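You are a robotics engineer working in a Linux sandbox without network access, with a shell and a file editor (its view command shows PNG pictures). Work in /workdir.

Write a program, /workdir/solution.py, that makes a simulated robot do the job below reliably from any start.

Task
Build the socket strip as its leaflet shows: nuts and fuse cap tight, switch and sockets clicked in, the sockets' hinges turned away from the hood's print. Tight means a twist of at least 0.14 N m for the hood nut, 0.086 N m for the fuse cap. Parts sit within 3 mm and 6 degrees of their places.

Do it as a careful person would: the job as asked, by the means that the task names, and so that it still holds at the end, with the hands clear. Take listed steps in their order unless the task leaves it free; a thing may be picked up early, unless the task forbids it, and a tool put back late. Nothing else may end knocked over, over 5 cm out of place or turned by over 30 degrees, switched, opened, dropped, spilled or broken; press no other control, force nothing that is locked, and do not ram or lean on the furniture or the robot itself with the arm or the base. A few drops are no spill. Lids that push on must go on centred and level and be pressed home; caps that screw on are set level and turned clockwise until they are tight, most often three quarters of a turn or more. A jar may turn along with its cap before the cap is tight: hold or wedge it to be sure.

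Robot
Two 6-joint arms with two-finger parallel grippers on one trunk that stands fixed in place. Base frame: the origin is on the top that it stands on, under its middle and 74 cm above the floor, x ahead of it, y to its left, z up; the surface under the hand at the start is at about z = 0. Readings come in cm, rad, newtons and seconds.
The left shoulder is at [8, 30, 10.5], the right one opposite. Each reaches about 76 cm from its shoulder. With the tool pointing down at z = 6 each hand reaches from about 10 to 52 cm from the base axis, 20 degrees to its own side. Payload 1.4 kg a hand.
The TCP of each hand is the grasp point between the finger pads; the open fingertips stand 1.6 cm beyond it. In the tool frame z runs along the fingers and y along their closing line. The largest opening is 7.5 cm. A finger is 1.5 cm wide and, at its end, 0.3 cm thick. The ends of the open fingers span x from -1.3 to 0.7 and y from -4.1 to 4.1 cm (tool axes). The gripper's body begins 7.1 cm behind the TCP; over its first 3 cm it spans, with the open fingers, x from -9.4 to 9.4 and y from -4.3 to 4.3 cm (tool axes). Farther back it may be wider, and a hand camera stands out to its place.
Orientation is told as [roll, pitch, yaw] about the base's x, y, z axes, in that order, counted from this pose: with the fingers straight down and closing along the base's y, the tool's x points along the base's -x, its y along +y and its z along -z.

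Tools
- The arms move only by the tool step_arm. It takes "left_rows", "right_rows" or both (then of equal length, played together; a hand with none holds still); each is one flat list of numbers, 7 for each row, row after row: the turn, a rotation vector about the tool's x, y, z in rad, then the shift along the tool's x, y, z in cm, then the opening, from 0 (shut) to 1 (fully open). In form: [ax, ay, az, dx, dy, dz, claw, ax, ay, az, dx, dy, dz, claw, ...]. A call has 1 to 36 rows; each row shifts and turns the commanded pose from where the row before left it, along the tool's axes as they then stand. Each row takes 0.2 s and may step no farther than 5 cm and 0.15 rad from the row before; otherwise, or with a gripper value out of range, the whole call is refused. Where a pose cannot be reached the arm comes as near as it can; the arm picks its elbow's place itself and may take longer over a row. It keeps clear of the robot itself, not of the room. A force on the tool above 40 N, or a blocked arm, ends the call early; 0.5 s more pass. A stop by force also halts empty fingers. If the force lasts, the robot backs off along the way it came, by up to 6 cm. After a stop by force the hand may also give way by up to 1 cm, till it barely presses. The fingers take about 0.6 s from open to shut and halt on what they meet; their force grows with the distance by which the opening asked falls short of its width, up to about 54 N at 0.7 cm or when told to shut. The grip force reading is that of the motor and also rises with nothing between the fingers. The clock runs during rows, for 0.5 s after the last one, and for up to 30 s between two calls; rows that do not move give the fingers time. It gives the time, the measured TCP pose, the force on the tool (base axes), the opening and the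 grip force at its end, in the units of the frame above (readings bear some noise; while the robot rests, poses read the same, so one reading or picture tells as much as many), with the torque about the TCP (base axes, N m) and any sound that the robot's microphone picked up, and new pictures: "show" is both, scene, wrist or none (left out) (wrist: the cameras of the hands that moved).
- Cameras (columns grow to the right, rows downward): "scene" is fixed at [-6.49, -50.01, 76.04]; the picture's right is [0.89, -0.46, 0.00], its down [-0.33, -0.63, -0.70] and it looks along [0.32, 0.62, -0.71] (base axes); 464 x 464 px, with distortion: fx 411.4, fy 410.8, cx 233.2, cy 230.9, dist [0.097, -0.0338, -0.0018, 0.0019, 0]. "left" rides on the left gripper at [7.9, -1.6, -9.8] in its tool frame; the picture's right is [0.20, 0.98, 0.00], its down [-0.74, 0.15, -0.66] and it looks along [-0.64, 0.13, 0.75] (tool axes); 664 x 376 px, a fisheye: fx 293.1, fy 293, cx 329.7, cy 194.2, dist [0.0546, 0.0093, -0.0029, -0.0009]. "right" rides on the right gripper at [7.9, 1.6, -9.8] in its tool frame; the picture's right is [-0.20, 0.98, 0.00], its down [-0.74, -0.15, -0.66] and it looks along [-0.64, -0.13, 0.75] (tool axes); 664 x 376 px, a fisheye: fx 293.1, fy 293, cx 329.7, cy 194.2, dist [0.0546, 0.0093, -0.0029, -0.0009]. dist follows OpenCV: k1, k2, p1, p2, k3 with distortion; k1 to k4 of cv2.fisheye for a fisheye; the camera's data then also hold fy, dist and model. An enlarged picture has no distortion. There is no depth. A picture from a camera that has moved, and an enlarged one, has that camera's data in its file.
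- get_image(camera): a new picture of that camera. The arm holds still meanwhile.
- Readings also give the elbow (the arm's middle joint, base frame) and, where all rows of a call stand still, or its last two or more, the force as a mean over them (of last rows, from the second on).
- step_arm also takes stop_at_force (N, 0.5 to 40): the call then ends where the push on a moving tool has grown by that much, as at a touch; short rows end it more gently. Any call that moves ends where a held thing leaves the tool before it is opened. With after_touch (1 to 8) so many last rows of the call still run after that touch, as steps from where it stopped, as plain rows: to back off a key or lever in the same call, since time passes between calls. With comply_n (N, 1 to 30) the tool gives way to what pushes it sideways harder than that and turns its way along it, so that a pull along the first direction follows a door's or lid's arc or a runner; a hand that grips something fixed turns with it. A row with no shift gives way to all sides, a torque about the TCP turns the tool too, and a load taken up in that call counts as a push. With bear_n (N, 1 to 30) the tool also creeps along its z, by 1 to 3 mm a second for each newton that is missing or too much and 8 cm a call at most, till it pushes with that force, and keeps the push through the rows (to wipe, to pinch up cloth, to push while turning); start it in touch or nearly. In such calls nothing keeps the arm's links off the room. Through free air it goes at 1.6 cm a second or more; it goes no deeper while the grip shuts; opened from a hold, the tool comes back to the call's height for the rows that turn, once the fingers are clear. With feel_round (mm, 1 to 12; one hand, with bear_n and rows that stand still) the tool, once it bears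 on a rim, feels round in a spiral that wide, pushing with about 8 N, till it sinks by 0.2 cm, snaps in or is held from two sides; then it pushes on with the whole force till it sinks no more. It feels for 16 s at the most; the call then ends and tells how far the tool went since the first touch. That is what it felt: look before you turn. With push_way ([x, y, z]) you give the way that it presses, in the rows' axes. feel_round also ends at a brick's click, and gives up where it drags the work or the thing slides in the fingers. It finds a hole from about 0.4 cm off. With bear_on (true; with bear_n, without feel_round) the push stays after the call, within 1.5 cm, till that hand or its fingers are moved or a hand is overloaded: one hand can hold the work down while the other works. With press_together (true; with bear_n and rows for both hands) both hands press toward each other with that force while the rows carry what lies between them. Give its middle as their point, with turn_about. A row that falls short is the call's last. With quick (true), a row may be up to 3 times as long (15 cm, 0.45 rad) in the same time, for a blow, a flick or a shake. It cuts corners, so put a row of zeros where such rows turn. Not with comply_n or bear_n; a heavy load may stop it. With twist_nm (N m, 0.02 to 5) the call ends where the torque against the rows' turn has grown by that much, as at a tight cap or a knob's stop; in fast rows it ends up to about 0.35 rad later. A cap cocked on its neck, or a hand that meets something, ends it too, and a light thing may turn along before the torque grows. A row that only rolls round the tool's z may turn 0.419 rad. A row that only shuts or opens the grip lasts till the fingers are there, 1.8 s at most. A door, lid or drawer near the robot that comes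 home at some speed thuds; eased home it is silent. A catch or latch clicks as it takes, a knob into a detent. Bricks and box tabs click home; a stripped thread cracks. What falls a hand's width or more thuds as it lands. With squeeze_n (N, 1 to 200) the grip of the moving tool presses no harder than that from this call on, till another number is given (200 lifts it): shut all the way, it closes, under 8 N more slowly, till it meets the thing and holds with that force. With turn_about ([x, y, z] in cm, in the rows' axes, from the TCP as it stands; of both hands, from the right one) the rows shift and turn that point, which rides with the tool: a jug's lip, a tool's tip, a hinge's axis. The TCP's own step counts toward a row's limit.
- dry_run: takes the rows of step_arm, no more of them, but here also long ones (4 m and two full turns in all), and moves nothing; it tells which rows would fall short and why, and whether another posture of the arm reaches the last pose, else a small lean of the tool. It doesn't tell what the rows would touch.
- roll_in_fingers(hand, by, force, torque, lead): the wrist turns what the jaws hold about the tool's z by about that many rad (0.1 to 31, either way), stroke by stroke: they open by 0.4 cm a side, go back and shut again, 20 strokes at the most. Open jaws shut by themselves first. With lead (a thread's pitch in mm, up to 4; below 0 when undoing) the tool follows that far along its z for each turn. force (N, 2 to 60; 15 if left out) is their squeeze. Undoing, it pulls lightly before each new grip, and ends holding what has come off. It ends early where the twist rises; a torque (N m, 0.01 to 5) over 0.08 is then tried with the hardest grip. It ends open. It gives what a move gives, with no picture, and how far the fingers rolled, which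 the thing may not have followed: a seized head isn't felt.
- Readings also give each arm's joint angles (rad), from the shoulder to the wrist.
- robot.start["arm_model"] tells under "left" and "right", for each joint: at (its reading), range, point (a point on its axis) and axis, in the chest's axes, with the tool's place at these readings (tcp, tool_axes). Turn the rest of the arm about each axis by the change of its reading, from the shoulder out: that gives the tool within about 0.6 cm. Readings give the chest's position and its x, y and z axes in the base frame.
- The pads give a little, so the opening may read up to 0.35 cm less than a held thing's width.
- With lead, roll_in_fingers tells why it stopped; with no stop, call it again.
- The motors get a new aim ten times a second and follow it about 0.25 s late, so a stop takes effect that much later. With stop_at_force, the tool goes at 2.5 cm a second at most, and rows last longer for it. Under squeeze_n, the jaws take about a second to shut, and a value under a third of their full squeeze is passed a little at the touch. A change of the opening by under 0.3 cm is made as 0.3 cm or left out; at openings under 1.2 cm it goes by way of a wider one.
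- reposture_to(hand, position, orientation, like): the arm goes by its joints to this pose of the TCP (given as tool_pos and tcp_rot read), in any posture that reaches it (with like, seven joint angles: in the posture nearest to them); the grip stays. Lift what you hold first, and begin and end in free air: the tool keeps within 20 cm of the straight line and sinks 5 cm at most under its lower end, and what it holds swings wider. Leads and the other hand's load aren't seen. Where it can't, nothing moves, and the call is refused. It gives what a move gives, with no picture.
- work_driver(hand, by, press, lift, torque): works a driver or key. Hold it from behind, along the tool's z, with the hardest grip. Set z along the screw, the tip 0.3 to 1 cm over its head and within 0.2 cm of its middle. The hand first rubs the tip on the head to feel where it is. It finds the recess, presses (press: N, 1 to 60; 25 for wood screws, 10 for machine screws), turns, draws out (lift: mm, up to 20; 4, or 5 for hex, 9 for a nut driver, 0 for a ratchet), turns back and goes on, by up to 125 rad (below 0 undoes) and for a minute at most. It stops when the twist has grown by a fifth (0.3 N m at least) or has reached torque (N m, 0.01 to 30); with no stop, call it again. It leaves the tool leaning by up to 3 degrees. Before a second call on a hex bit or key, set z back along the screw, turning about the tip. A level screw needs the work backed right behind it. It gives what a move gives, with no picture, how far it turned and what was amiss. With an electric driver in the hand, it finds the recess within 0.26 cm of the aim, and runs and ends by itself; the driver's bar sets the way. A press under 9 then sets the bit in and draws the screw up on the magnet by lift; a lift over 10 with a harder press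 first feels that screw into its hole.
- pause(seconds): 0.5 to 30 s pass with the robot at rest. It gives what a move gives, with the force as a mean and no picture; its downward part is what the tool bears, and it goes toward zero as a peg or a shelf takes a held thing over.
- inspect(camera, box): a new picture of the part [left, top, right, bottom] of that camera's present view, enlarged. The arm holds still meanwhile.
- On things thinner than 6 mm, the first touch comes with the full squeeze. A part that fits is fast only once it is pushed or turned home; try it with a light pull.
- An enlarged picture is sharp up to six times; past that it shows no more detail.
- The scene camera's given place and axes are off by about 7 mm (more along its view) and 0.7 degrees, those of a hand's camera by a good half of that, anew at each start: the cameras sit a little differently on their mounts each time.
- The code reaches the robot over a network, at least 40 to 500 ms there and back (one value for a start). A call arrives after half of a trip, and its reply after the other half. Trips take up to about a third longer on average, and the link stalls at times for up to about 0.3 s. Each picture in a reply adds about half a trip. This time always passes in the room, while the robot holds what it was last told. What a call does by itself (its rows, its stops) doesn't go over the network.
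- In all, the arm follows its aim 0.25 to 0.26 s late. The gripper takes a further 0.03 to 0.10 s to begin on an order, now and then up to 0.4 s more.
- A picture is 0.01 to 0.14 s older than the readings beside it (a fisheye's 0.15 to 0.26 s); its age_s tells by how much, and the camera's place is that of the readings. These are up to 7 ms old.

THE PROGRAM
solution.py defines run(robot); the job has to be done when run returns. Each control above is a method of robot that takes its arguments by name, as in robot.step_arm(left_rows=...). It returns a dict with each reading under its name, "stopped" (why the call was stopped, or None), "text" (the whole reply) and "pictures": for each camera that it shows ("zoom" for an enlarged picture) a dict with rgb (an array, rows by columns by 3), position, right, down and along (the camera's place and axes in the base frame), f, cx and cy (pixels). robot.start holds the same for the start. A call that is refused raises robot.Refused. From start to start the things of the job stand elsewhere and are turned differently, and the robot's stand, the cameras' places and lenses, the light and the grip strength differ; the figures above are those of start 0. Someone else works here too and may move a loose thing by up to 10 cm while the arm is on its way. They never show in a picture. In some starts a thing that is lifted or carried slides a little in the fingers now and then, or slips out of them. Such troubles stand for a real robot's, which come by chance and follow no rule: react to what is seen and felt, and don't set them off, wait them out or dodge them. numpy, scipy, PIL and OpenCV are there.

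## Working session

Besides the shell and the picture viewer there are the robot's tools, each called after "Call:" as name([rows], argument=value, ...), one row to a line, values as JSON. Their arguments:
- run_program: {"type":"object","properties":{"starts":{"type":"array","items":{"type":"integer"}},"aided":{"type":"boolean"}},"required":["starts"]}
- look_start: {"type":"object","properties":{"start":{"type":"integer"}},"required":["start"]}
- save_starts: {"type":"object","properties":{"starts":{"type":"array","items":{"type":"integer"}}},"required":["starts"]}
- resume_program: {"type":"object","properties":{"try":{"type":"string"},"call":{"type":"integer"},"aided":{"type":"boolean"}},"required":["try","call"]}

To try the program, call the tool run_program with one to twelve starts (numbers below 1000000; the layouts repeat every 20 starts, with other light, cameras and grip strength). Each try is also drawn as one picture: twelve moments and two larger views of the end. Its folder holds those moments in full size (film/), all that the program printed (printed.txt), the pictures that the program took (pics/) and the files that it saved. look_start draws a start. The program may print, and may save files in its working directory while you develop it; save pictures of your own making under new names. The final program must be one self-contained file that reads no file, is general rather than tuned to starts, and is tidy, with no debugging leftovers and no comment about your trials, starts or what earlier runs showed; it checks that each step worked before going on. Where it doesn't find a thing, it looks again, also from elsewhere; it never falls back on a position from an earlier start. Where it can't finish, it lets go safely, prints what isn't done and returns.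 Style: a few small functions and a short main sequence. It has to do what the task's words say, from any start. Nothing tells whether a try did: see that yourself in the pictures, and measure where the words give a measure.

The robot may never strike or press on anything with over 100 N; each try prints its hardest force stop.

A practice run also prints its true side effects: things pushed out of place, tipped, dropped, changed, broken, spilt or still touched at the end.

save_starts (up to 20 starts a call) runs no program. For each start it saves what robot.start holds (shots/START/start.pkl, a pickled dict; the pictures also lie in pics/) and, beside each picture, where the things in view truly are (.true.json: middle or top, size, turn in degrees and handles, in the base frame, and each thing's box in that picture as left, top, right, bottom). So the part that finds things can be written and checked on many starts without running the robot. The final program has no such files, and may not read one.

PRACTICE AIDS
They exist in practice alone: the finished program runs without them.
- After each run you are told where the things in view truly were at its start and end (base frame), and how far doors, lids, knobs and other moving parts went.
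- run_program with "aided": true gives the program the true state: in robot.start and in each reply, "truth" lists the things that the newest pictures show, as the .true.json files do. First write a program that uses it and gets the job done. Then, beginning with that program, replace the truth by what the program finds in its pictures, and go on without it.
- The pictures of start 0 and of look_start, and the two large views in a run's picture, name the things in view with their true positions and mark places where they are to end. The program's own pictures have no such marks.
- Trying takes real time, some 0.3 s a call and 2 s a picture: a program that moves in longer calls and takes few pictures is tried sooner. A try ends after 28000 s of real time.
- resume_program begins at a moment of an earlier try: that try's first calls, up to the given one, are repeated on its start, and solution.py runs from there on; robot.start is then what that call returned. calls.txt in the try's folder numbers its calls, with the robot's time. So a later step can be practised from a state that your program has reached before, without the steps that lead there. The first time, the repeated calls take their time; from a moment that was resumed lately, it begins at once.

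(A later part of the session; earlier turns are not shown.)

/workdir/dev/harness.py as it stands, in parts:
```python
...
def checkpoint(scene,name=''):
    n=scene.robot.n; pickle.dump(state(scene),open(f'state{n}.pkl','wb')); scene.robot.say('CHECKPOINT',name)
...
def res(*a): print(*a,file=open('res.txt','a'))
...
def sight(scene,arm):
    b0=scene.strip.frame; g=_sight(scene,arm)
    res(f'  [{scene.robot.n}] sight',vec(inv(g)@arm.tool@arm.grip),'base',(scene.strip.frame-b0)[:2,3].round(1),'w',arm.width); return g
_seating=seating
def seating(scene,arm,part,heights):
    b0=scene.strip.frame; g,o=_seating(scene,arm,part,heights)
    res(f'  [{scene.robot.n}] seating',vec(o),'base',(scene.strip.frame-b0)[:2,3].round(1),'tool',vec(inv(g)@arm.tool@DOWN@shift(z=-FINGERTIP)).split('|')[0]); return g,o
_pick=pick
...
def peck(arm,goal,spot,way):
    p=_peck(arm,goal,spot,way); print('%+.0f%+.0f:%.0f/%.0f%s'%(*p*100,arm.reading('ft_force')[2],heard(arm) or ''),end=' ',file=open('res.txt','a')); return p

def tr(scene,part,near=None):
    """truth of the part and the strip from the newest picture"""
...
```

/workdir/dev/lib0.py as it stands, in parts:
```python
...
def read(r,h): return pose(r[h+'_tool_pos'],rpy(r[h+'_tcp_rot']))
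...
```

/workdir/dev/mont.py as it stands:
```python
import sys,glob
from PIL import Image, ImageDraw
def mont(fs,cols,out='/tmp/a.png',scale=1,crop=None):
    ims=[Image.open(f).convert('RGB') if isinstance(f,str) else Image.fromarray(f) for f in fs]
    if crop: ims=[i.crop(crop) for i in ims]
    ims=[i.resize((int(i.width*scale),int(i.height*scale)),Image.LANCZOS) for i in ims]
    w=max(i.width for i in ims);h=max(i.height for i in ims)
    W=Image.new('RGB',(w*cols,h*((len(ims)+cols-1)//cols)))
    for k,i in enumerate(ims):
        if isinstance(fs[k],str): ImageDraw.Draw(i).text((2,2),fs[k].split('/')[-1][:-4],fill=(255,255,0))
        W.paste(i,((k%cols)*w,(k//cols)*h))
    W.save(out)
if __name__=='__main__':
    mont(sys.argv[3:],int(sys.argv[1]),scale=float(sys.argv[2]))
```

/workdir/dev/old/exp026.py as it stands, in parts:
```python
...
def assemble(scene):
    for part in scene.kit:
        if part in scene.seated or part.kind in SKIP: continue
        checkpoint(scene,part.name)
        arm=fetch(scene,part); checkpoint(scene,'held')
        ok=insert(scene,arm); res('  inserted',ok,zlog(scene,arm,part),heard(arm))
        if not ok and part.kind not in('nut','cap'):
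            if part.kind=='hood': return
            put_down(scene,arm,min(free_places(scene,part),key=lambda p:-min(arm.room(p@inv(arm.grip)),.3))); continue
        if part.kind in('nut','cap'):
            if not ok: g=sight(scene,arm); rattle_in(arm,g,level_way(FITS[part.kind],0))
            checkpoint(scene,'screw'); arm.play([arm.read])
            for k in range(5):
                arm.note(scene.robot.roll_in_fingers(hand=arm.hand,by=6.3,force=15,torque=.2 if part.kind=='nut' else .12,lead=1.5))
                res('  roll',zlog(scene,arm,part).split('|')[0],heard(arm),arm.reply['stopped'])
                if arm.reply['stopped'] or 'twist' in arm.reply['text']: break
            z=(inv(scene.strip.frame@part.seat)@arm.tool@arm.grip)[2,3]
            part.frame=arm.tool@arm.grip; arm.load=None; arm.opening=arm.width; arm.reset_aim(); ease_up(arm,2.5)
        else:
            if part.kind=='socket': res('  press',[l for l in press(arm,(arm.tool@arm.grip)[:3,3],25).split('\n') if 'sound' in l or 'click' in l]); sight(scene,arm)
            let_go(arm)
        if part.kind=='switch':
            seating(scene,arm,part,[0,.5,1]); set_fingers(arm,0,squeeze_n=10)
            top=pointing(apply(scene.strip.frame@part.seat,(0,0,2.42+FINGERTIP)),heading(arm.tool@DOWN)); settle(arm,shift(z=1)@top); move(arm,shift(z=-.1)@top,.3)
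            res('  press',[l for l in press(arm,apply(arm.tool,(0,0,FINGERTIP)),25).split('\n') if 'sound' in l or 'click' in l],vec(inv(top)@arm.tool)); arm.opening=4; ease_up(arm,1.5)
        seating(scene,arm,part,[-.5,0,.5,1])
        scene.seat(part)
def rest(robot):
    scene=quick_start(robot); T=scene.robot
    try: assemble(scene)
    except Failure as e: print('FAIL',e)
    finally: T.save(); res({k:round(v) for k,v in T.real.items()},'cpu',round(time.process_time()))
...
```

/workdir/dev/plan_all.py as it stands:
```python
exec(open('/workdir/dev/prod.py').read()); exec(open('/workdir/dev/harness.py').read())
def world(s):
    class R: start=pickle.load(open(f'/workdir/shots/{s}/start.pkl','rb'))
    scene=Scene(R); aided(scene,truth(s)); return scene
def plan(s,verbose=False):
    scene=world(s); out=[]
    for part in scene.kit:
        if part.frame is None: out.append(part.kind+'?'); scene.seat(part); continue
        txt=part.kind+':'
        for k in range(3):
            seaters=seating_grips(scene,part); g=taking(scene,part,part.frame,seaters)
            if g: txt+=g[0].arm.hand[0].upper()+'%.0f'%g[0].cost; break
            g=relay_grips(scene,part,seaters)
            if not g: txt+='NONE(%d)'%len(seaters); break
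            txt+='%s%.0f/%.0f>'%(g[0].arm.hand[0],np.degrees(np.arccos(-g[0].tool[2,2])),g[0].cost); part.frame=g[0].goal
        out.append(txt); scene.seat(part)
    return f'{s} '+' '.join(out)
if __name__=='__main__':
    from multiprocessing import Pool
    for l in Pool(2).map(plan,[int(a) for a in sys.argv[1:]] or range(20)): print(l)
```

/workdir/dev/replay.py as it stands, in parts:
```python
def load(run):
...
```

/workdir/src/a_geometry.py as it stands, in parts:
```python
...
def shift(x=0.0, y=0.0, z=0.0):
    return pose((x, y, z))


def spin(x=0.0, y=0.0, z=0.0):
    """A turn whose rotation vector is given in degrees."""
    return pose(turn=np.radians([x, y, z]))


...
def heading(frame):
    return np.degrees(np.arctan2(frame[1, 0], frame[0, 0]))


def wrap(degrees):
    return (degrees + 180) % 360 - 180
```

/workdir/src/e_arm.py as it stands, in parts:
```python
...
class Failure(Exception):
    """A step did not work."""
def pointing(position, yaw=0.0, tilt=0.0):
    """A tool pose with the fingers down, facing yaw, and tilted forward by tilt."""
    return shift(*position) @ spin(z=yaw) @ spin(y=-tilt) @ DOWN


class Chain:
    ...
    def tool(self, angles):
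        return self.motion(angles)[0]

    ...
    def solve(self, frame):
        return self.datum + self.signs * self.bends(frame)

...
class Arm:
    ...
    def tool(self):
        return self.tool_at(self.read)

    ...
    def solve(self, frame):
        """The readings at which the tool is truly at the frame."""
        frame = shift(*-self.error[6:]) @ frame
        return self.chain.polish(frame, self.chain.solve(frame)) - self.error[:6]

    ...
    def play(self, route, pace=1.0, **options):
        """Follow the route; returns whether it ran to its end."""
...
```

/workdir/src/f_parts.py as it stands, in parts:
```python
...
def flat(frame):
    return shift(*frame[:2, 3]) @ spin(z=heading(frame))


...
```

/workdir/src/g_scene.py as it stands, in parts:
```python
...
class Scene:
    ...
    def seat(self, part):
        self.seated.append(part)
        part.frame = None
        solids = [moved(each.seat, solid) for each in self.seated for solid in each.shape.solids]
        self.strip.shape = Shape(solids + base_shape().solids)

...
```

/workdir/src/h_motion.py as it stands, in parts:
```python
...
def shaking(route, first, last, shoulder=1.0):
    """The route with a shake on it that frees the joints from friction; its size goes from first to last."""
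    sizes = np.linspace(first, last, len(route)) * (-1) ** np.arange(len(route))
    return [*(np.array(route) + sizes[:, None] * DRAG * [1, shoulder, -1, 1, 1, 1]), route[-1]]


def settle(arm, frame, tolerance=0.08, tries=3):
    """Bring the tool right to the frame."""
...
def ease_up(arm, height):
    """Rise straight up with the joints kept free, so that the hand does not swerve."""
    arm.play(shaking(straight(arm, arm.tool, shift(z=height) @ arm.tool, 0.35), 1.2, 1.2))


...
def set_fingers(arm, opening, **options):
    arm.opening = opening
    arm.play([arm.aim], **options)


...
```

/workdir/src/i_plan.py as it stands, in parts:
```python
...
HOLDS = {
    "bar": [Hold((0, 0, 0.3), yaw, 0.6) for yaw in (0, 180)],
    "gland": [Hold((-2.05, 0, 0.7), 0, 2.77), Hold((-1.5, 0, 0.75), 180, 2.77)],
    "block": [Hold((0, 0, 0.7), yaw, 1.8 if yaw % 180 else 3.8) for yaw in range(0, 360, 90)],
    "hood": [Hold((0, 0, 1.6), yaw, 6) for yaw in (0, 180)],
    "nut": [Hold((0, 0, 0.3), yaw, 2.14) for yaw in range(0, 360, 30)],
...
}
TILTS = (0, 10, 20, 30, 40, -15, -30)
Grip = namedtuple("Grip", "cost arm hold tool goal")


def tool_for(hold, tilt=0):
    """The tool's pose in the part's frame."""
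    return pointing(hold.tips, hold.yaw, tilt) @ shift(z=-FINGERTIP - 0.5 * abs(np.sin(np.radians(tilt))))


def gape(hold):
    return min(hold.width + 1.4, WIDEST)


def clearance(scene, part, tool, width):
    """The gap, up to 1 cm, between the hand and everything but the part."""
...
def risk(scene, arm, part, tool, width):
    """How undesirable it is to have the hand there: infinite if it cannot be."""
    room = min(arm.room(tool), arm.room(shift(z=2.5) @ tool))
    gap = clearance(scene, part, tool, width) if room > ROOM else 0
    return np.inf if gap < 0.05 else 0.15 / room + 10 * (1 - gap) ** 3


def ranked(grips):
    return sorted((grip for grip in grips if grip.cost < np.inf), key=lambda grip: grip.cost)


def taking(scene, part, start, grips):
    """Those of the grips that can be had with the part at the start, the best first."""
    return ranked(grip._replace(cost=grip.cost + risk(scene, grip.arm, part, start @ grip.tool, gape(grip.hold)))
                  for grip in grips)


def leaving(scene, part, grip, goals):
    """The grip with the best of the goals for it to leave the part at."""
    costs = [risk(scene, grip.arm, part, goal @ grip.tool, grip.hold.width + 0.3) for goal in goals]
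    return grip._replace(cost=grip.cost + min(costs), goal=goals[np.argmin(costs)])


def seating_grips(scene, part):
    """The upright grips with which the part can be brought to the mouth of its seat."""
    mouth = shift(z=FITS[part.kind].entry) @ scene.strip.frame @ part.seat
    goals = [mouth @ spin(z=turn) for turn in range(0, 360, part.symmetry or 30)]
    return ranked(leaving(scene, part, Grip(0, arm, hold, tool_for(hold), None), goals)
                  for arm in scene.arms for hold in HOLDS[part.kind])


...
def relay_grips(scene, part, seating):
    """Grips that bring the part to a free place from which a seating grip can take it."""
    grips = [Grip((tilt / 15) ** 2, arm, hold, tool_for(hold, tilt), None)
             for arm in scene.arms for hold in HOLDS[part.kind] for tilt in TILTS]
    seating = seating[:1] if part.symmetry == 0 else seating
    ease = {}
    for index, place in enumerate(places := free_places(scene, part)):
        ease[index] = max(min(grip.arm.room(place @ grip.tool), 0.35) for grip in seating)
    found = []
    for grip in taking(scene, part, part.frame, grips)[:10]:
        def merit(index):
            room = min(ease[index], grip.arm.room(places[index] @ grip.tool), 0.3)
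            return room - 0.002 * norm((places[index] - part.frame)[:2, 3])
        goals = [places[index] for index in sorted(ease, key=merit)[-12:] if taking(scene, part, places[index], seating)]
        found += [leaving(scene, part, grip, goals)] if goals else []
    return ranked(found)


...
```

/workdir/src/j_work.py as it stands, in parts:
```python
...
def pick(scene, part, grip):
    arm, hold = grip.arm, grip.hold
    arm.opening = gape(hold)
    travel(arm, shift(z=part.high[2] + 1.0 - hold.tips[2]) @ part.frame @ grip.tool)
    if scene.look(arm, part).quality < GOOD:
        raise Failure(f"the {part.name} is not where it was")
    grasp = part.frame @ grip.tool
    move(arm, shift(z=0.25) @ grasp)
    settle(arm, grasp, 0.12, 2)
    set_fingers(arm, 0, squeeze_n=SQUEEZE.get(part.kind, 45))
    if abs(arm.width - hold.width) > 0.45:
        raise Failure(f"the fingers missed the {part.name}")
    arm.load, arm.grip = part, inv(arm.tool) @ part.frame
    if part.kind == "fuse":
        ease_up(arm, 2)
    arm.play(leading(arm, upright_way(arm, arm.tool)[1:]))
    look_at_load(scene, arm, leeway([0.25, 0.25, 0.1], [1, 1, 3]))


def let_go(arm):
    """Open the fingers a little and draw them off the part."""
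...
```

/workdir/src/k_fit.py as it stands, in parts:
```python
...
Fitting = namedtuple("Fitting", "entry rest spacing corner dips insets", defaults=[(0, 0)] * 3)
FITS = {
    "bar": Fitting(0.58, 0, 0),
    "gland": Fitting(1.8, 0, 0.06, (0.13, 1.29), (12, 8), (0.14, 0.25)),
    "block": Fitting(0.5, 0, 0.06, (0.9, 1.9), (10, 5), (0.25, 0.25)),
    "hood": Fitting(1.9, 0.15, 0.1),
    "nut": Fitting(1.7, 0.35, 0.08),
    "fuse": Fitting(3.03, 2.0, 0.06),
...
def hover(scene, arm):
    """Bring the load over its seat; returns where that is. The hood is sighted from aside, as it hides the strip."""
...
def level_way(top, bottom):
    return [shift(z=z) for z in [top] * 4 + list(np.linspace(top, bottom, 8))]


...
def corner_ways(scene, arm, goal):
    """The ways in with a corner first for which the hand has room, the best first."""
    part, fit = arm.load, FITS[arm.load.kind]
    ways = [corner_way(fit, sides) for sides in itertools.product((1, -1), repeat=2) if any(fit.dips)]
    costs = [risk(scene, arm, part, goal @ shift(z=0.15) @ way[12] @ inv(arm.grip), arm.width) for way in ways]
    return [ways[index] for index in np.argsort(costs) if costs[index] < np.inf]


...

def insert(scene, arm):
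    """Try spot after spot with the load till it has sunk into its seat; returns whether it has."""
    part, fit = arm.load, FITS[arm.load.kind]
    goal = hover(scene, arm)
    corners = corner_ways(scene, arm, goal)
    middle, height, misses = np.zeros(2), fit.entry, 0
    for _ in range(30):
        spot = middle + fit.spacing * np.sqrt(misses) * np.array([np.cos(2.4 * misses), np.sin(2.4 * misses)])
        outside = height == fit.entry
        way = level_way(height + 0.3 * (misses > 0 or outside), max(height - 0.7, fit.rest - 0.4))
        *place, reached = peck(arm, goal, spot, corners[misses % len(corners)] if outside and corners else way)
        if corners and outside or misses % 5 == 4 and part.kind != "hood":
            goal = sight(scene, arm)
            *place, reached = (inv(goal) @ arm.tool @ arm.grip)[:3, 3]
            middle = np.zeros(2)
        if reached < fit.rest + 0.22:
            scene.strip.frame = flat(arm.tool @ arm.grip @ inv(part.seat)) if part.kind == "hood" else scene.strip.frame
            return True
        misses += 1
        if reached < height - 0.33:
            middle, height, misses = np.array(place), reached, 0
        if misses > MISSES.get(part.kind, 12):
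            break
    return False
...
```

```bash
cd /workdir
python3 - <<'E'
p='src/i_plan.py'; s=open(p).read()
s=s.replace('''TILTS = (0, 10, 20, 30, 40, -15, -30)
Grip = namedtuple("Grip", "cost arm hold tool goal")


def tool_for(hold, tilt=0):
    """The tool's pose in the part's frame."""
    return pointing(hold.tips, hold.yaw, tilt) @ shift(z=-FINGERTIP - 0.5 * abs(np.sin(np.radians(tilt))))


def gape(hold):
    return min(hold.width + 1.4, WIDEST)
''','''TILTS, LEANS = (0, 10, 20, 30, 40, -15, -30), (0, 8, -8, 16, -16)
Grip = namedtuple("Grip", "cost arm hold tool gape goal", defaults=[None, None])


def tool_for(hold, tilt=0, lean=0):
    """The tool's pose in the part's frame, tilted about the fingers' closing line and leaned to a side."""
    rise = np.abs(np.sin(np.radians([tilt, lean]))) @ [0.5, hold.width / 3]
    return shift(z=rise) @ pointing(hold.tips, hold.yaw, tilt) @ spin(x=lean) @ shift(z=-FINGERTIP)
''')
s=s.replace('''    room = min(arm.room(tool), arm.room(shift(z=2.5) @ tool))
    gap = clearance(scene, part, tool, width) if room > ROOM else 0''','''    room = arm.room(tool)
    room = min(room, arm.room(shift(z=2.5) @ tool)) if room > ROOM else 0
    gap = clearance(scene, part, tool, width) if room > ROOM else 0''')
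s=s.replace('''def taking(scene, part, start, grips):
    """Those of the grips that can be had with the part at the start, the best first."""
    return ranked(grip._replace(cost=grip.cost + risk(scene, grip.arm, part, start @ grip.tool, gape(grip.hold)))
                  for grip in grips)
''','''def taking(scene, part, start, grips):
    """The best of the grips that can be had with the part at the start; among others the fingers open less."""
    found = []
    for grip in ranked(grips):
        if len(found) >= 8 and grip.cost > found[7].cost:
            break
        for spare, extra in ((1.4, 0), (0.7, 2)):
            gape = min(grip.hold.width + spare, WIDEST)
            cost = risk(scene, grip.arm, part, start @ grip.tool, gape)
            found = ranked([*found, grip._replace(cost=grip.cost + cost + extra, gape=gape)])
            if cost < 3:
                break
    return found[:8]
''')
s=s.replace("Grip(0, arm, hold, tool_for(hold), None)","Grip(0, arm, hold, tool_for(hold))")
s=s.replace('''    grips = [Grip((tilt / 15) ** 2, arm, hold, tool_for(hold, tilt), None)
             for arm in scene.arms for hold in HOLDS[part.kind] for tilt in TILTS]''','''    grips = [Grip((tilt / 15) ** 2 + (lean / 7) ** 2, arm, hold, tool_for(hold, tilt, lean))
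             for arm in scene.arms for hold in HOLDS[part.kind] for tilt in TILTS for lean in LEANS]''')
s=s.replace("taking(scene, part, part.frame, grips)[:10]:","taking(scene, part, part.frame, grips):")
open(p,'w').write(s)
p='src/j_work.py'; s=open(p).read()
s=s.replace("arm.opening = gape(hold)","arm.opening = grip.gape")
open(p,'w').write(s)
p='dev/plan_all.py'; s=open(p).read()
s=s.replace("txt+='%s%.0f/%.0f>'%(g[0].arm.hand[0],np.degrees(np.arccos(-g[0].tool[2,2])),g[0].cost)","txt+='%s%.0f,%.0f/%.0f>'%(g[0].arm.hand[0],np.degrees(np.arcsin(g[0].tool[2,0])),np.degrees(np.arcsin(g[0].tool[2,1])),g[0].cost)")
open(p,'w').write(s)
E
time OMP_NUM_THREADS=1 python3 dev/plan_all.py 3 4 5 9 12 16 18
```

```text
3 bar:L4 bar:L1 bar:L4 gland:L3 block? hood:L1 nut:L1 nut:L1 fuse:L1 cap:L1 switch:L1 socket:l-0,0/1>L1 socket:L1 socket:r-0,-8/2>L1
4 bar:L4 bar:L11 bar:L4 gland:L2 block:l-20,0/4>L1 hood:L1 nut:L1 nut:l-20,0/2>L1 fuse:L1 cap:l-30,0/10>L1 switch:L1 socket:r-0,0/1>L1 socket:L1 socket:r-0,0/1>L1
5 bar:L4 bar:L3 bar:l-10,8/9>L4 gland:L1 block:L4 hood:L1 nut:L2 nut:L1 fuse:L1 cap:L1 switch:r-0,0/1>L1 socket:L1 socket:r-10,0/2>L1 socket:r-0,0/1>L2
9 bar:L5 bar:L1 bar:L4 gland:l-0,-8/2>L1 block:L1 hood:L1 nut:L1 nut:L1 fuse:L1 cap:L1 switch:L1 socket:L1 socket:L1 socket:l-0,0/1>L1
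12 bar:L4 bar:l-10,0/1>L1 bar:L4 gland:l-0,0/1>L1 block:L1 hood:L1 nut:l-30,7/8>L1 nut:l-30,-7/9>L1 fuse:L1 cap:L2 switch:L2 socket:L1 socket:l-0,0/1>L1 socket:l-0,0/1>L1
16 bar:L4 bar:L1 bar:L4 gland:L1 block:l-20,-8/4>L1 hood:L1 nut:L1 nut:R1 fuse:L1 cap:r-0,0/1>L2 switch:L1 socket:L1 socket:r-0,0/1>L1 socket:R3
18 bar:L4 bar:L1 bar:L4 gland:L1 block:L1 hood:L2 nut:r-0,0/1>L1 nut:R1 fuse:L1 cap:L1 switch:r-30,0/4>L1 socket:r-0,0/1>L1 socket:r-0,0/1>L1 socket:R7
real	0m23.553s
user	0m39.989s
sys	0m0.406s
```

```bash
cd /workdir && python3 - <<'E'
p='src/k_fit.py'; s=open(p).read()
i=s.index('def insert(scene, arm):')
s=s[:i]+'''def spiral(count, spacing):
    return spacing * np.sqrt(count) * np.array([np.cos(2.4 * count), np.sin(2.4 * count)])


def tip_in(scene, arm, goal):
    """Get a square foot into the mouth of its seat, one corner first; returns where the seat is."""
    fit, ways = FITS[arm.load.kind], corner_ways(scene, arm, goal)
    for tries in range(8):
        peck(arm, goal, spiral(tries // 2, fit.spacing), ways[tries % len(ways)])
        goal = sight(scene, arm)
        if (inv(goal) @ arm.tool @ arm.grip)[2, 3] < fit.entry - 0.33:
            return goal
    raise Failure(f"the {arm.load.name} does not enter its seat")


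def tap_in(scene, arm, goal):
    """Tap spot after spot with the load till it enters the mouth of its seat; returns where the seat is.

    How far a small part is from the camera is seen poorly, so the height of its first touch corrects that."""
    part, fit = arm.load, FITS[arm.load.kind]
    for _ in range(3):
        ray = (arm.tool @ arm.mount - arm.tool @ arm.grip)[:3, 3] * (part.radius < 2)
        for tries in range(7):
            way = level_way(fit.entry + 0.4, fit.entry - 0.75)
            error = peck(arm, goal, spiral(max(tries - 1, 0), fit.spacing), way)[2] - fit.entry
            if error < (-0.33 if tries else -0.5):
                return goal
            if ray.any() and (error > 0.1 or not tries):
                goal = shift(*ray * error / ray[2]) @ goal
        goal = hover(scene, arm)
    raise Failure(f"the {part.name} does not enter its seat")


def sink(arm, goal):
    """Work the load down from the mouth of its seat to where it comes to rest."""
    fit, misses = FITS[arm.load.kind], 0
    place = (inv(goal) @ arm.tool @ arm.grip)[:3, 3]
    while place[2] > fit.rest + 0.2:
        way = level_way(place[2] + 0.3 * (misses > 0), max(place[2] - 0.7, fit.rest - 0.4))
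        reached = peck(arm, goal, place[:2] + spiral(misses, fit.spacing), way)
        place, misses = (reached, 0) if reached[2] < max(place[2] - 0.25, fit.rest + 0.2) else (place, misses + 1)
        if misses > 12:
            raise Failure(f"the {arm.load.name} sticks in its seat")


def insert(scene, arm):
    goal = hover(scene, arm)
    sink(arm, (tip_in if any(FITS[arm.load.kind].dips) else tap_in)(scene, arm, goal))


def yaw_range(arm, centre):
    """The widest span of headings, first to last clockwise, in which the hand can stand over a point."""
    yaws = np.arange(360, -361, -10)
    fine = [arm.room(pointing(centre, yaw)) > 0.08 for yaw in yaws]
    spans = [[yaw for yaw, _ in group] for ok, group in itertools.groupby(zip(yaws, fine), lambda pair: pair[1]) if ok]
    span = max(spans, key=len)
    return span[0], span[-1]
'''
s=s.replace('"hood": Fitting(1.9, 0.15, 0.1)','"hood": Fitting(1.9, 0, 0.1)').replace('"nut": Fitting(1.7, 0.35, 0.08)','"nut": Fitting(1.7, 0.55, 0.08)')
s=s.replace('''    costs = [risk(scene, arm, part, goal @ shift(z=0.15) @ way[12] @ inv(arm.grip), arm.width) for way in ways]
    return [ways[index] for index in np.argsort(costs) if costs[index] < np.inf]''','''    costs = [risk(scene, arm, part, goal @ shift(z=0.15) @ way[12] @ inv(arm.grip), arm.width) for way in ways]
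    upright = level_way(fit.entry + 0.4, fit.entry - 0.75)
    return [ways[index] for index in np.argsort(costs) if costs[index] < np.inf] or [upright]''')
s=s.replace(" for sides in itertools.product((1, -1), repeat=2) if any(fit.dips)]"," for sides in itertools.product((1, -1), repeat=2)]")
open(p,'w').write(s)
p='dev/harness.py'; s=open(p).read()
s=s.replace("b0=scene.strip.frame; g,o=_seating(scene,arm,part,heights)","b0=scene.strip.frame; g,o=_seating(scene,arm,part,heights)\n    if globals().get('QUIET'): return g,o")
open(p,'w').write(s)
p='dev/exp.py'; s=open(p).read()
s=s.replace('''        ok=insert(scene,arm); res(''','''        try: insert(scene,arm); ok=True
        except Failure as e: ok=False; res(e)
        res(''')
s=s.replace('''        if not ok and part.kind=='hood': return
''','''        if not ok and part.kind=='hood': return
        if part.kind=='hood':
            scene.strip.frame=flat(arm.tool@arm.grip@inv(part.seat)); let_go(arm); scene.seat(part); continue
''')
s=s.replace("            if not ok: g=sight(scene,arm); peck(arm,g,(0,0),level_way(FITS[part.kind].entry+.3,FITS[part.kind].entry-.7))\n","")
s=s.replace("part is not scene.kit[6] and DESTROY","True")
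s=s[:s.index('def stroke(')]+'''def stroke(scene,arm,part,g,off,F,span,down,step,tw):
    hold=HOLDS[part.kind][0]
    c=g[:3,3]+[0,0,hold.tips[2]+FINGERTIP+max(off[2,3],0)]
    first,last=yaw_range(arm,c); mid=(first+last)/2; half=min((first-last)/2,span/2)
    now=heading(arm.tool@DOWN); now=mid+wrap(now-mid)
    arm.play([arm.solve(pointing(c,y)) for y in np.linspace(now,mid+half,2+int(abs(now-mid-half)/8))])
    settle(arm,pointing(c,mid+half),.07,2); set_fingers(arm,0,squeeze_n=F); w=arm.width
    r=[arm.solve(pointing(c,y)) for y in np.arange(mid+half,mid-half,-step)]; r=[q+strain(arm,q,down) for q in r]
    if down>4: arm.play([r[0]]*2)
    T=scene.robot; n=len(T.log); ok=arm.play(shaking(r,1.0,1.0) if step>3 else r,twist_nm=tw); rep=[l[3] for l in T.log[n:] if l[1]=='step_arm'][-1]
    turned=wrap(mid+half-heading(arm.tool@DOWN)-100)+100
    arm.play([arm.read]); set_fingers(arm,hold.width+1.2); y0=yaw_of(scene,part)
    g,off=seating(scene,arm,part,[0,.35])
    res(f'   {F}N down{down} tw{tw} w{w} hand {turned:.0f}/{2*half:.0f} part {wrap(y0-yaw_of(scene,part)-100)+100:.0f}',rep[arm.hand+'_ft_torque'][2],rep[arm.hand+'_ft_force'],(rep['stopped'] or '')[:70],sounds(rep['text'])[1:],'z%.2f'%off[2,3],tr(scene,part))
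    return g,off,wrap(y0-yaw_of(scene,part)-100)+100
def yaw_of(scene,part):
    m=re.search(r'yaw(-?\\d+).* B\\[.*\\](-?\\d+)',tr(scene,part)); return float(m[1])-float(m[2]) if m else np.nan
def screw_test(scene,arm,part,destroy):
    global QUIET
    hold=HOLDS[part.kind][0]; arm.play([arm.read]); arm.load=None; set_fingers(arm,hold.width+1.2); checkpoint(scene,'screw')
    g,off=seating(scene,arm,part,[0,.35]); res('      ',tr(scene,part)); QUIET=True
    for k in range(16):
        g,off,went=stroke(scene,arm,part,g,off,FREE,220,3,7.5,.1)
        if k>1 and went<20: break
    checkpoint(scene,'snug')
    for F,tw in [(10,.06),(15,.1),(20,.15),(25,.2),(30,.25),(40,.35),(50,.5),(54,.8)]: g,off,_=stroke(scene,arm,part,g,off,F,36,12,1,tw)
    QUIET=False; ease_up(arm,2.5)
'''
s=s.replace("if part in scene.seated or part.kind in SKIP: continue","if part in scene.seated or part.kind in SKIP or part is scene.kit[6]: continue")
open(p,'w').write(s)
E
cat > solution.py <<'E'
exec(open('/workdir/dev/prod.py').read()); exec(open('/workdir/dev/harness.py').read())
exec(open('/workdir/dev/exp.py').read())
def run(robot):
    global FREE
    x,y=[t for t in robot.start['truth'] if t['name']=='strip base'][0]['centre'][:2]
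    FREE=4 if y>20 else 7
    SKIP.extend(['fuse','cap','switch','socket'] if y>20 else ['nut','switch','socket'] if y>15 else ['nut','fuse','cap'] if y>12 else ['fuse','cap','socket'])
    rest(robot)
E
python3 -c "
exec(open('/workdir/solution.py').read())
print('ok')"
```

```text
ok
```

Call:
run_program(starts=[15,3,14,10], aided=true)

```text
start 15: the program ran to its end; ended at 362 s after 151 calls; force stops 0; side effects: none; picture: runs/030_start15/film.png
truly, at the start (base frame, cm): strip base middle [31.2, 21.4, 2.9], turned -78.0 degrees; brown bus bar middle [12.5, 42.4, 0.7], turned 102.0 degrees; green bus bar middle [36.1, 49.5, 0.7], turned 12.0 degrees; blue bus bar middle [25.4, 42.8, 0.7], turned 175.0 degrees; terminal block middle [18.0, 14.3, 0.8], turned -124.0 degrees; strip gland middle [50.8, 42.0, 1.2], turned 177.0 degrees; strip hood middle [45.7, 18.1, 1.9], turned -101.0 degrees; cartridge fuse middle [42.5, 43.2, 2.0], turned -60.0 degrees; hood nut middle [44.0, -1.9, 0.6], turned 110.0 degrees; hood nut middle [21.1, 8.6, 0.6], turned 43.0 degrees; snap-in socket middle [13.2, 2.6, 1.8], turned -22.0 degrees; snap-in socket middle [22.6, 0.7, 1.8], turned 88.0 degrees; snap-in socket middle [36.9, -3.0, 1.8], turned -94.0 degrees; rocker switch middle [25.1, -7.0, 1.4], turned -20.0 degrees; fuse cap middle [29.4, 0.0, 0.8], turned -30.0 degrees; rail nut middle [40.3, -20.5, 0.9], turned -90.0 degrees
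truly, at the end (base frame, cm): strip base middle [31.0, 21.4, 2.9], turned -79.0 degrees; brown bus bar middle [12.5, 42.4, 0.7], turned 102.0 degrees; green bus bar middle [36.1, 49.5, 0.7], turned 12.0 degrees; blue bus bar middle [25.4, 42.8, 0.7], turned 175.0 degrees; terminal block middle [18.0, 14.3, 0.8], turned -124.0 degrees; strip gland middle [50.8, 42.0, 1.2], turned 177.0 degrees; strip hood middle [31.0, 21.4, 2.2], turned -79.0 degrees; cartridge fuse middle [42.5, 43.2, 2.0], turned -60.0 degrees; hood nut middle [44.0, -1.9, 0.6], turned 110.0 degrees; hood nut middle [33.6, 7.7, 5.0], turned -114.0 degrees; snap-in socket middle [13.2, 2.6, 1.8], turned -22.0 degrees; snap-in socket middle [22.6, 0.7, 1.8], turned 88.0 degrees; snap-in socket middle [36.9, -3.0, 1.8], turned -94.0 degrees; fuse cap middle [29.4, 0.0, 0.8], turned -30.0 degrees; socket lid middle [36.7, -3.0, 3.5], turned to -0.0 degrees (shut 0.0, open 115.0); socket lid middle [22.8, 0.6, 3.5], turned to -0.0 degrees (shut 0.0, open 115.0)
truly, parts that move: socket lid turns from 0 (shut) to 115 (open) degrees: -0 at the start, -0 to -0 on the way, -0 at the end; socket lid turns from 0 (shut) to 115 (open) degrees: -0 at the start, -0 to -0 on the way, -0 at the end; socket lid turns from 0 (shut) to 115 (open) degrees: -0 at the start, -0 to -0 on the way, -0 at the end; socket lid turns from 0 (shut) to 115 (open) degrees: -0 at the start, -0 to -0 on the way, -0 at the end

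start 3: the program ran to its end; ended at 423 s after 185 calls; force stops 0; side effects: none; picture: runs/030_start3/film.png
truly, at the start (base frame, cm): strip base middle [33.1, 19.3, 2.9], turned -86.0 degrees; brown bus bar middle [18.1, 44.5, 0.7], turned -2.0 degrees; green bus bar middle [17.8, 38.0, 0.7], turned 174.0 degrees; blue bus bar middle [39.7, 39.6, 0.7], turned 174.0 degrees; strip gland middle [48.9, 45.3, 1.2], turned 42.0 degrees; strip hood middle [45.4, 18.4, 1.9], turned -78.0 degrees; cartridge fuse middle [31.7, 45.0, 2.0], turned -99.0 degrees; hood nut middle [16.0, 21.2, 0.6], turned 15.0 degrees; hood nut middle [33.1, -2.4, 0.6], turned 57.0 degrees; snap-in socket middle [18.3, 9.2, 1.8], turned -19.0 degrees; snap-in socket middle [23.8, -5.3, 1.8], turned -88.0 degrees; snap-in socket middle [50.8, -7.2, 1.8], turned -151.0 degrees; rocker switch middle [22.7, 19.9, 1.4], turned -73.0 degrees; fuse cap middle [10.0, -0.8, 0.8], turned -109.0 degrees; rail nut middle [40.3, -20.5, 0.9], turned -90.0 degrees; cover nut middle [46.3, -23.5, 0.7], turned -90.0 degrees
truly, at the end (base frame, cm): strip base middle [32.8, 19.0, 2.9], turned -87.0 degrees; brown bus bar middle [18.1, 44.5, 0.7], turned -2.0 degrees; green bus bar middle [17.8, 38.0, 0.7], turned 174.0 degrees; blue bus bar middle [39.7, 39.6, 0.7], turned 174.0 degrees; strip gland middle [48.9, 45.3, 1.2], turned 42.0 degrees; strip hood middle [32.8, 19.0, 2.2], turned -87.0 degrees; cartridge fuse middle [32.3, 28.4, 4.0], turned 66.0 degrees; hood nut middle [16.0, 21.2, 0.6], turned 15.0 degrees; hood nut middle [33.1, -2.4, 0.6], turned 57.0 degrees; snap-in socket middle [18.3, 9.2, 1.8], turned -19.0 degrees; snap-in socket middle [23.8, -5.3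, 1.8], turned -88.0 degrees; snap-in socket middle [50.8, -7.2, 1.8], turned -151.0 degrees; rocker switch middle [22.7, 19.9, 1.4], turned -73.0 degrees; fuse cap middle [32.3, 28.4, 5.2], turned -113.0 degrees; fuse block middle [31.5, 44.8, 0.7], turned -99.0 degrees; mounting rail middle [29.8, -27.0, 0.4], turned 0.0 degrees
truly, parts that move: socket lid turns from 0 (shut) to 115 (open) degrees: -0 at the start, -0 to -0 on the way, -0 at the end; socket lid turns from 0 (shut) to 115 (open) degrees: -0 at the start, -0 to -0 on the way, -0 at the end; socket lid turns from 0 (shut) to 115 (open) degrees: -0 at the start, -0 to -0 on the way, -0 at the end

start 14: the program ran to its end; ended at 493 s after 271 calls; force stops 0; side effects: none; picture: runs/030_start14/film.png
truly, at the start (base frame, cm): strip base middle [32.6, 12.3, 2.9], turned -88.0 degrees; brown bus bar middle [20.3, 36.8, 0.7], turned 17.0 degrees; green bus bar middle [18.5, 7.3, 0.7], turned -104.0 degrees; blue bus bar middle [29.7, 31.1, 0.7], turned -5.0 degrees; terminal block middle [25.3, 14.7, 0.8], turned 161.0 degrees; strip gland middle [35.1, 36.7, 1.2], turned -4.0 degrees; strip hood middle [44.7, 11.4, 1.9], turned -86.0 degrees; cartridge fuse middle [42.3, 36.0, 2.0], turned -86.0 degrees; hood nut middle [12.7, 2.8, 0.6], turned -46.0 degrees; hood nut middle [52.5, 4.3, 0.6], turned -86.0 degrees; snap-in socket middle [24.8, -19.6, 1.8], turned 174.0 degrees; snap-in socket middle [29.3, -11.8, 1.8], turned -110.0 degrees; snap-in socket middle [43.5, -16.5, 1.8], turned 129.0 degrees; rocker switch middle [13.1, 12.3, 1.4], turned -85.0 degrees; fuse cap middle [24.4, 25.6, 0.8], turned -55.0 degrees; rail nut middle [40.3, -30.5, 0.9],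 turned -90.0 degrees
truly, at the end (base frame, cm): strip base middle [30.4, 12.3, 2.9], turned -84.0 degrees; brown bus bar middle [20.3, 36.8, 0.7], turned 17.0 degrees; green bus bar middle [18.5, 7.3, 0.7], turned -104.0 degrees; blue bus bar middle [29.7, 31.1, 0.7], turned -5.0 degrees; terminal block middle [25.2, 14.7, 0.8], turned 163.0 degrees; strip gland middle [35.1, 36.7, 1.2], turned -4.0 degrees; strip hood middle [30.4, 12.3, 2.2], turned -85.0 degrees; cartridge fuse middle [42.3, 36.0, 2.0], turned -86.0 degrees; hood nut middle [12.7, 2.8, 0.6], turned -46.0 degrees; hood nut middle [52.5, 4.3, 0.6], turned -86.0 degrees; snap-in socket middle [30.3, 13.7, 3.6], turned -84.0 degrees; snap-in socket middle [33.6, 44.7, 2.0], turned 5.0 degrees; snap-in socket middle [31.4, 2.6, 3.6], turned -84.0 degrees; rocker switch middle [29.8, 18.5, 3.8], turned -84.0 degrees; fuse cap middle [24.4, 25.6, 0.8], turned -55.0 degrees; socket lid middle [31.2, 2.5, 5.2], turned to -0.0 degrees (shut 0.0, open 115.0)
truly, parts that move: socket lid turns from 0 (shut) to 115 (open) degrees: -0 at the start, -0 to -0 on the way, -0 at the end; socket lid turns from 0 (shut) to 115 (open) degrees: -0 at the start, -0 to -0 on the way, -0 at the end; socket lid turns from 0 (shut) to 115 (open) degrees: -0 at the start, -0 to -0 on the way, -0 at the end; socket lid turns from 0 (shut) to 115 (open) degrees: -0 at the start, -0 to -0 on the way, -0 at the end; socket lid turns from 0 (shut) to 115 (open) degrees: -0 at the start, -0 to -0 on the way, -0 at the end; socket lid turns from 0 (shut) to 115 (open) degrees: -0 at the start, -0 to -0 on the way, -0 at the end; socket lid turns from 0 (shut) to 115 (open) degrees: -0 at the start, -0 to -0 on the way,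 -0 at the end; socket lid turns from 0 (shut) to 115 (open) degrees: -0 at the start, -0 to -0 on the way, -0 at the end

start 10: the program ran to its end; ended at 25 s after 17 calls; force stops 0; side effects: none; picture: runs/030_start10/film.png
truly, at the start (base frame, cm): strip base middle [31.8, 11.5, 2.9], turned -90.0 degrees; brown bus bar middle [22.2, 35.4, 0.7], turned 2.0 degrees; green bus bar middle [26.5, 39.8, 0.7], turned 0.0 degrees; blue bus bar middle [31.5, 30.3, 0.7], turned -4.0 degrees; terminal block middle [15.9, 8.3, 0.8], turned 13.0 degrees; strip gland middle [46.2, 30.1, 1.2], turned 177.0 degrees; strip hood middle [46.5, 6.4, 1.9], turned -98.0 degrees; cartridge fuse middle [52.3, 28.5, 2.0], turned -102.0 degrees; hood nut middle [24.3, -21.0, 0.6], turned -102.0 degrees; hood nut middle [20.0, 12.9, 0.6], turned 169.0 degrees; snap-in socket middle [15.5, -11.8, 1.8], turned 33.0 degrees; snap-in socket middle [34.9, -18.0, 1.8], turned -109.0 degrees; snap-in socket middle [23.1, 3.7, 1.8], turned 105.0 degrees; rocker switch middle [21.0, 23.7, 1.4], turned -112.0 degrees; fuse cap middle [24.6, 11.0, 0.8], turned 64.0 degrees; rail nut middle [40.3, -30.5, 0.9], turned -90.0 degrees
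truly, at the end (base frame, cm): strip base middle [31.8, 11.5, 2.9], turned -90.0 degrees; brown bus bar middle [22.2, 35.4, 0.7], turned 2.0 degrees; green bus bar middle [26.5, 39.8, 0.7], turned 0.0 degrees; blue bus bar middle [31.5, 30.3, 0.7], turned -4.0 degrees; terminal block middle [15.9, 8.3, 0.8], turned 13.0 degrees; strip gland middle [46.2, 30.1, 1.2], turned 177.0 degrees; strip hood middle [46.5, 6.4, 1.9], turned -98.0 degrees; cartridge fuse middle [52.3, 28.5, 2.0], turned -102.0 degrees; hood nut middle [24.3, -21.0, 0.6], turned -102.0 degrees; hood nut middle [20.0, 12.9, 0.6], turned 169.0 degrees; snap-in socket middle [15.5, -11.8, 1.8], turned 33.0 degrees; snap-in socket middle [34.9, -18.0, 1.8], turned -109.0 degrees; snap-in socket middle [23.1, 3.7, 1.8], turned 105.0 degrees; rocker switch middle [21.0, 23.7, 1.4], turned -112.0 degrees; fuse cap middle [24.6, 11.0, 0.8], turned 64.0 degrees; socket lid middle [23.3, 3.8, 3.5], turned to -0.0 degrees (shut 0.0, open 115.0)
truly, parts that move: socket lid turns from 0 (shut) to 115 (open) degrees: -0 at the start, -0 to -0 on the way, -0 at the end
```

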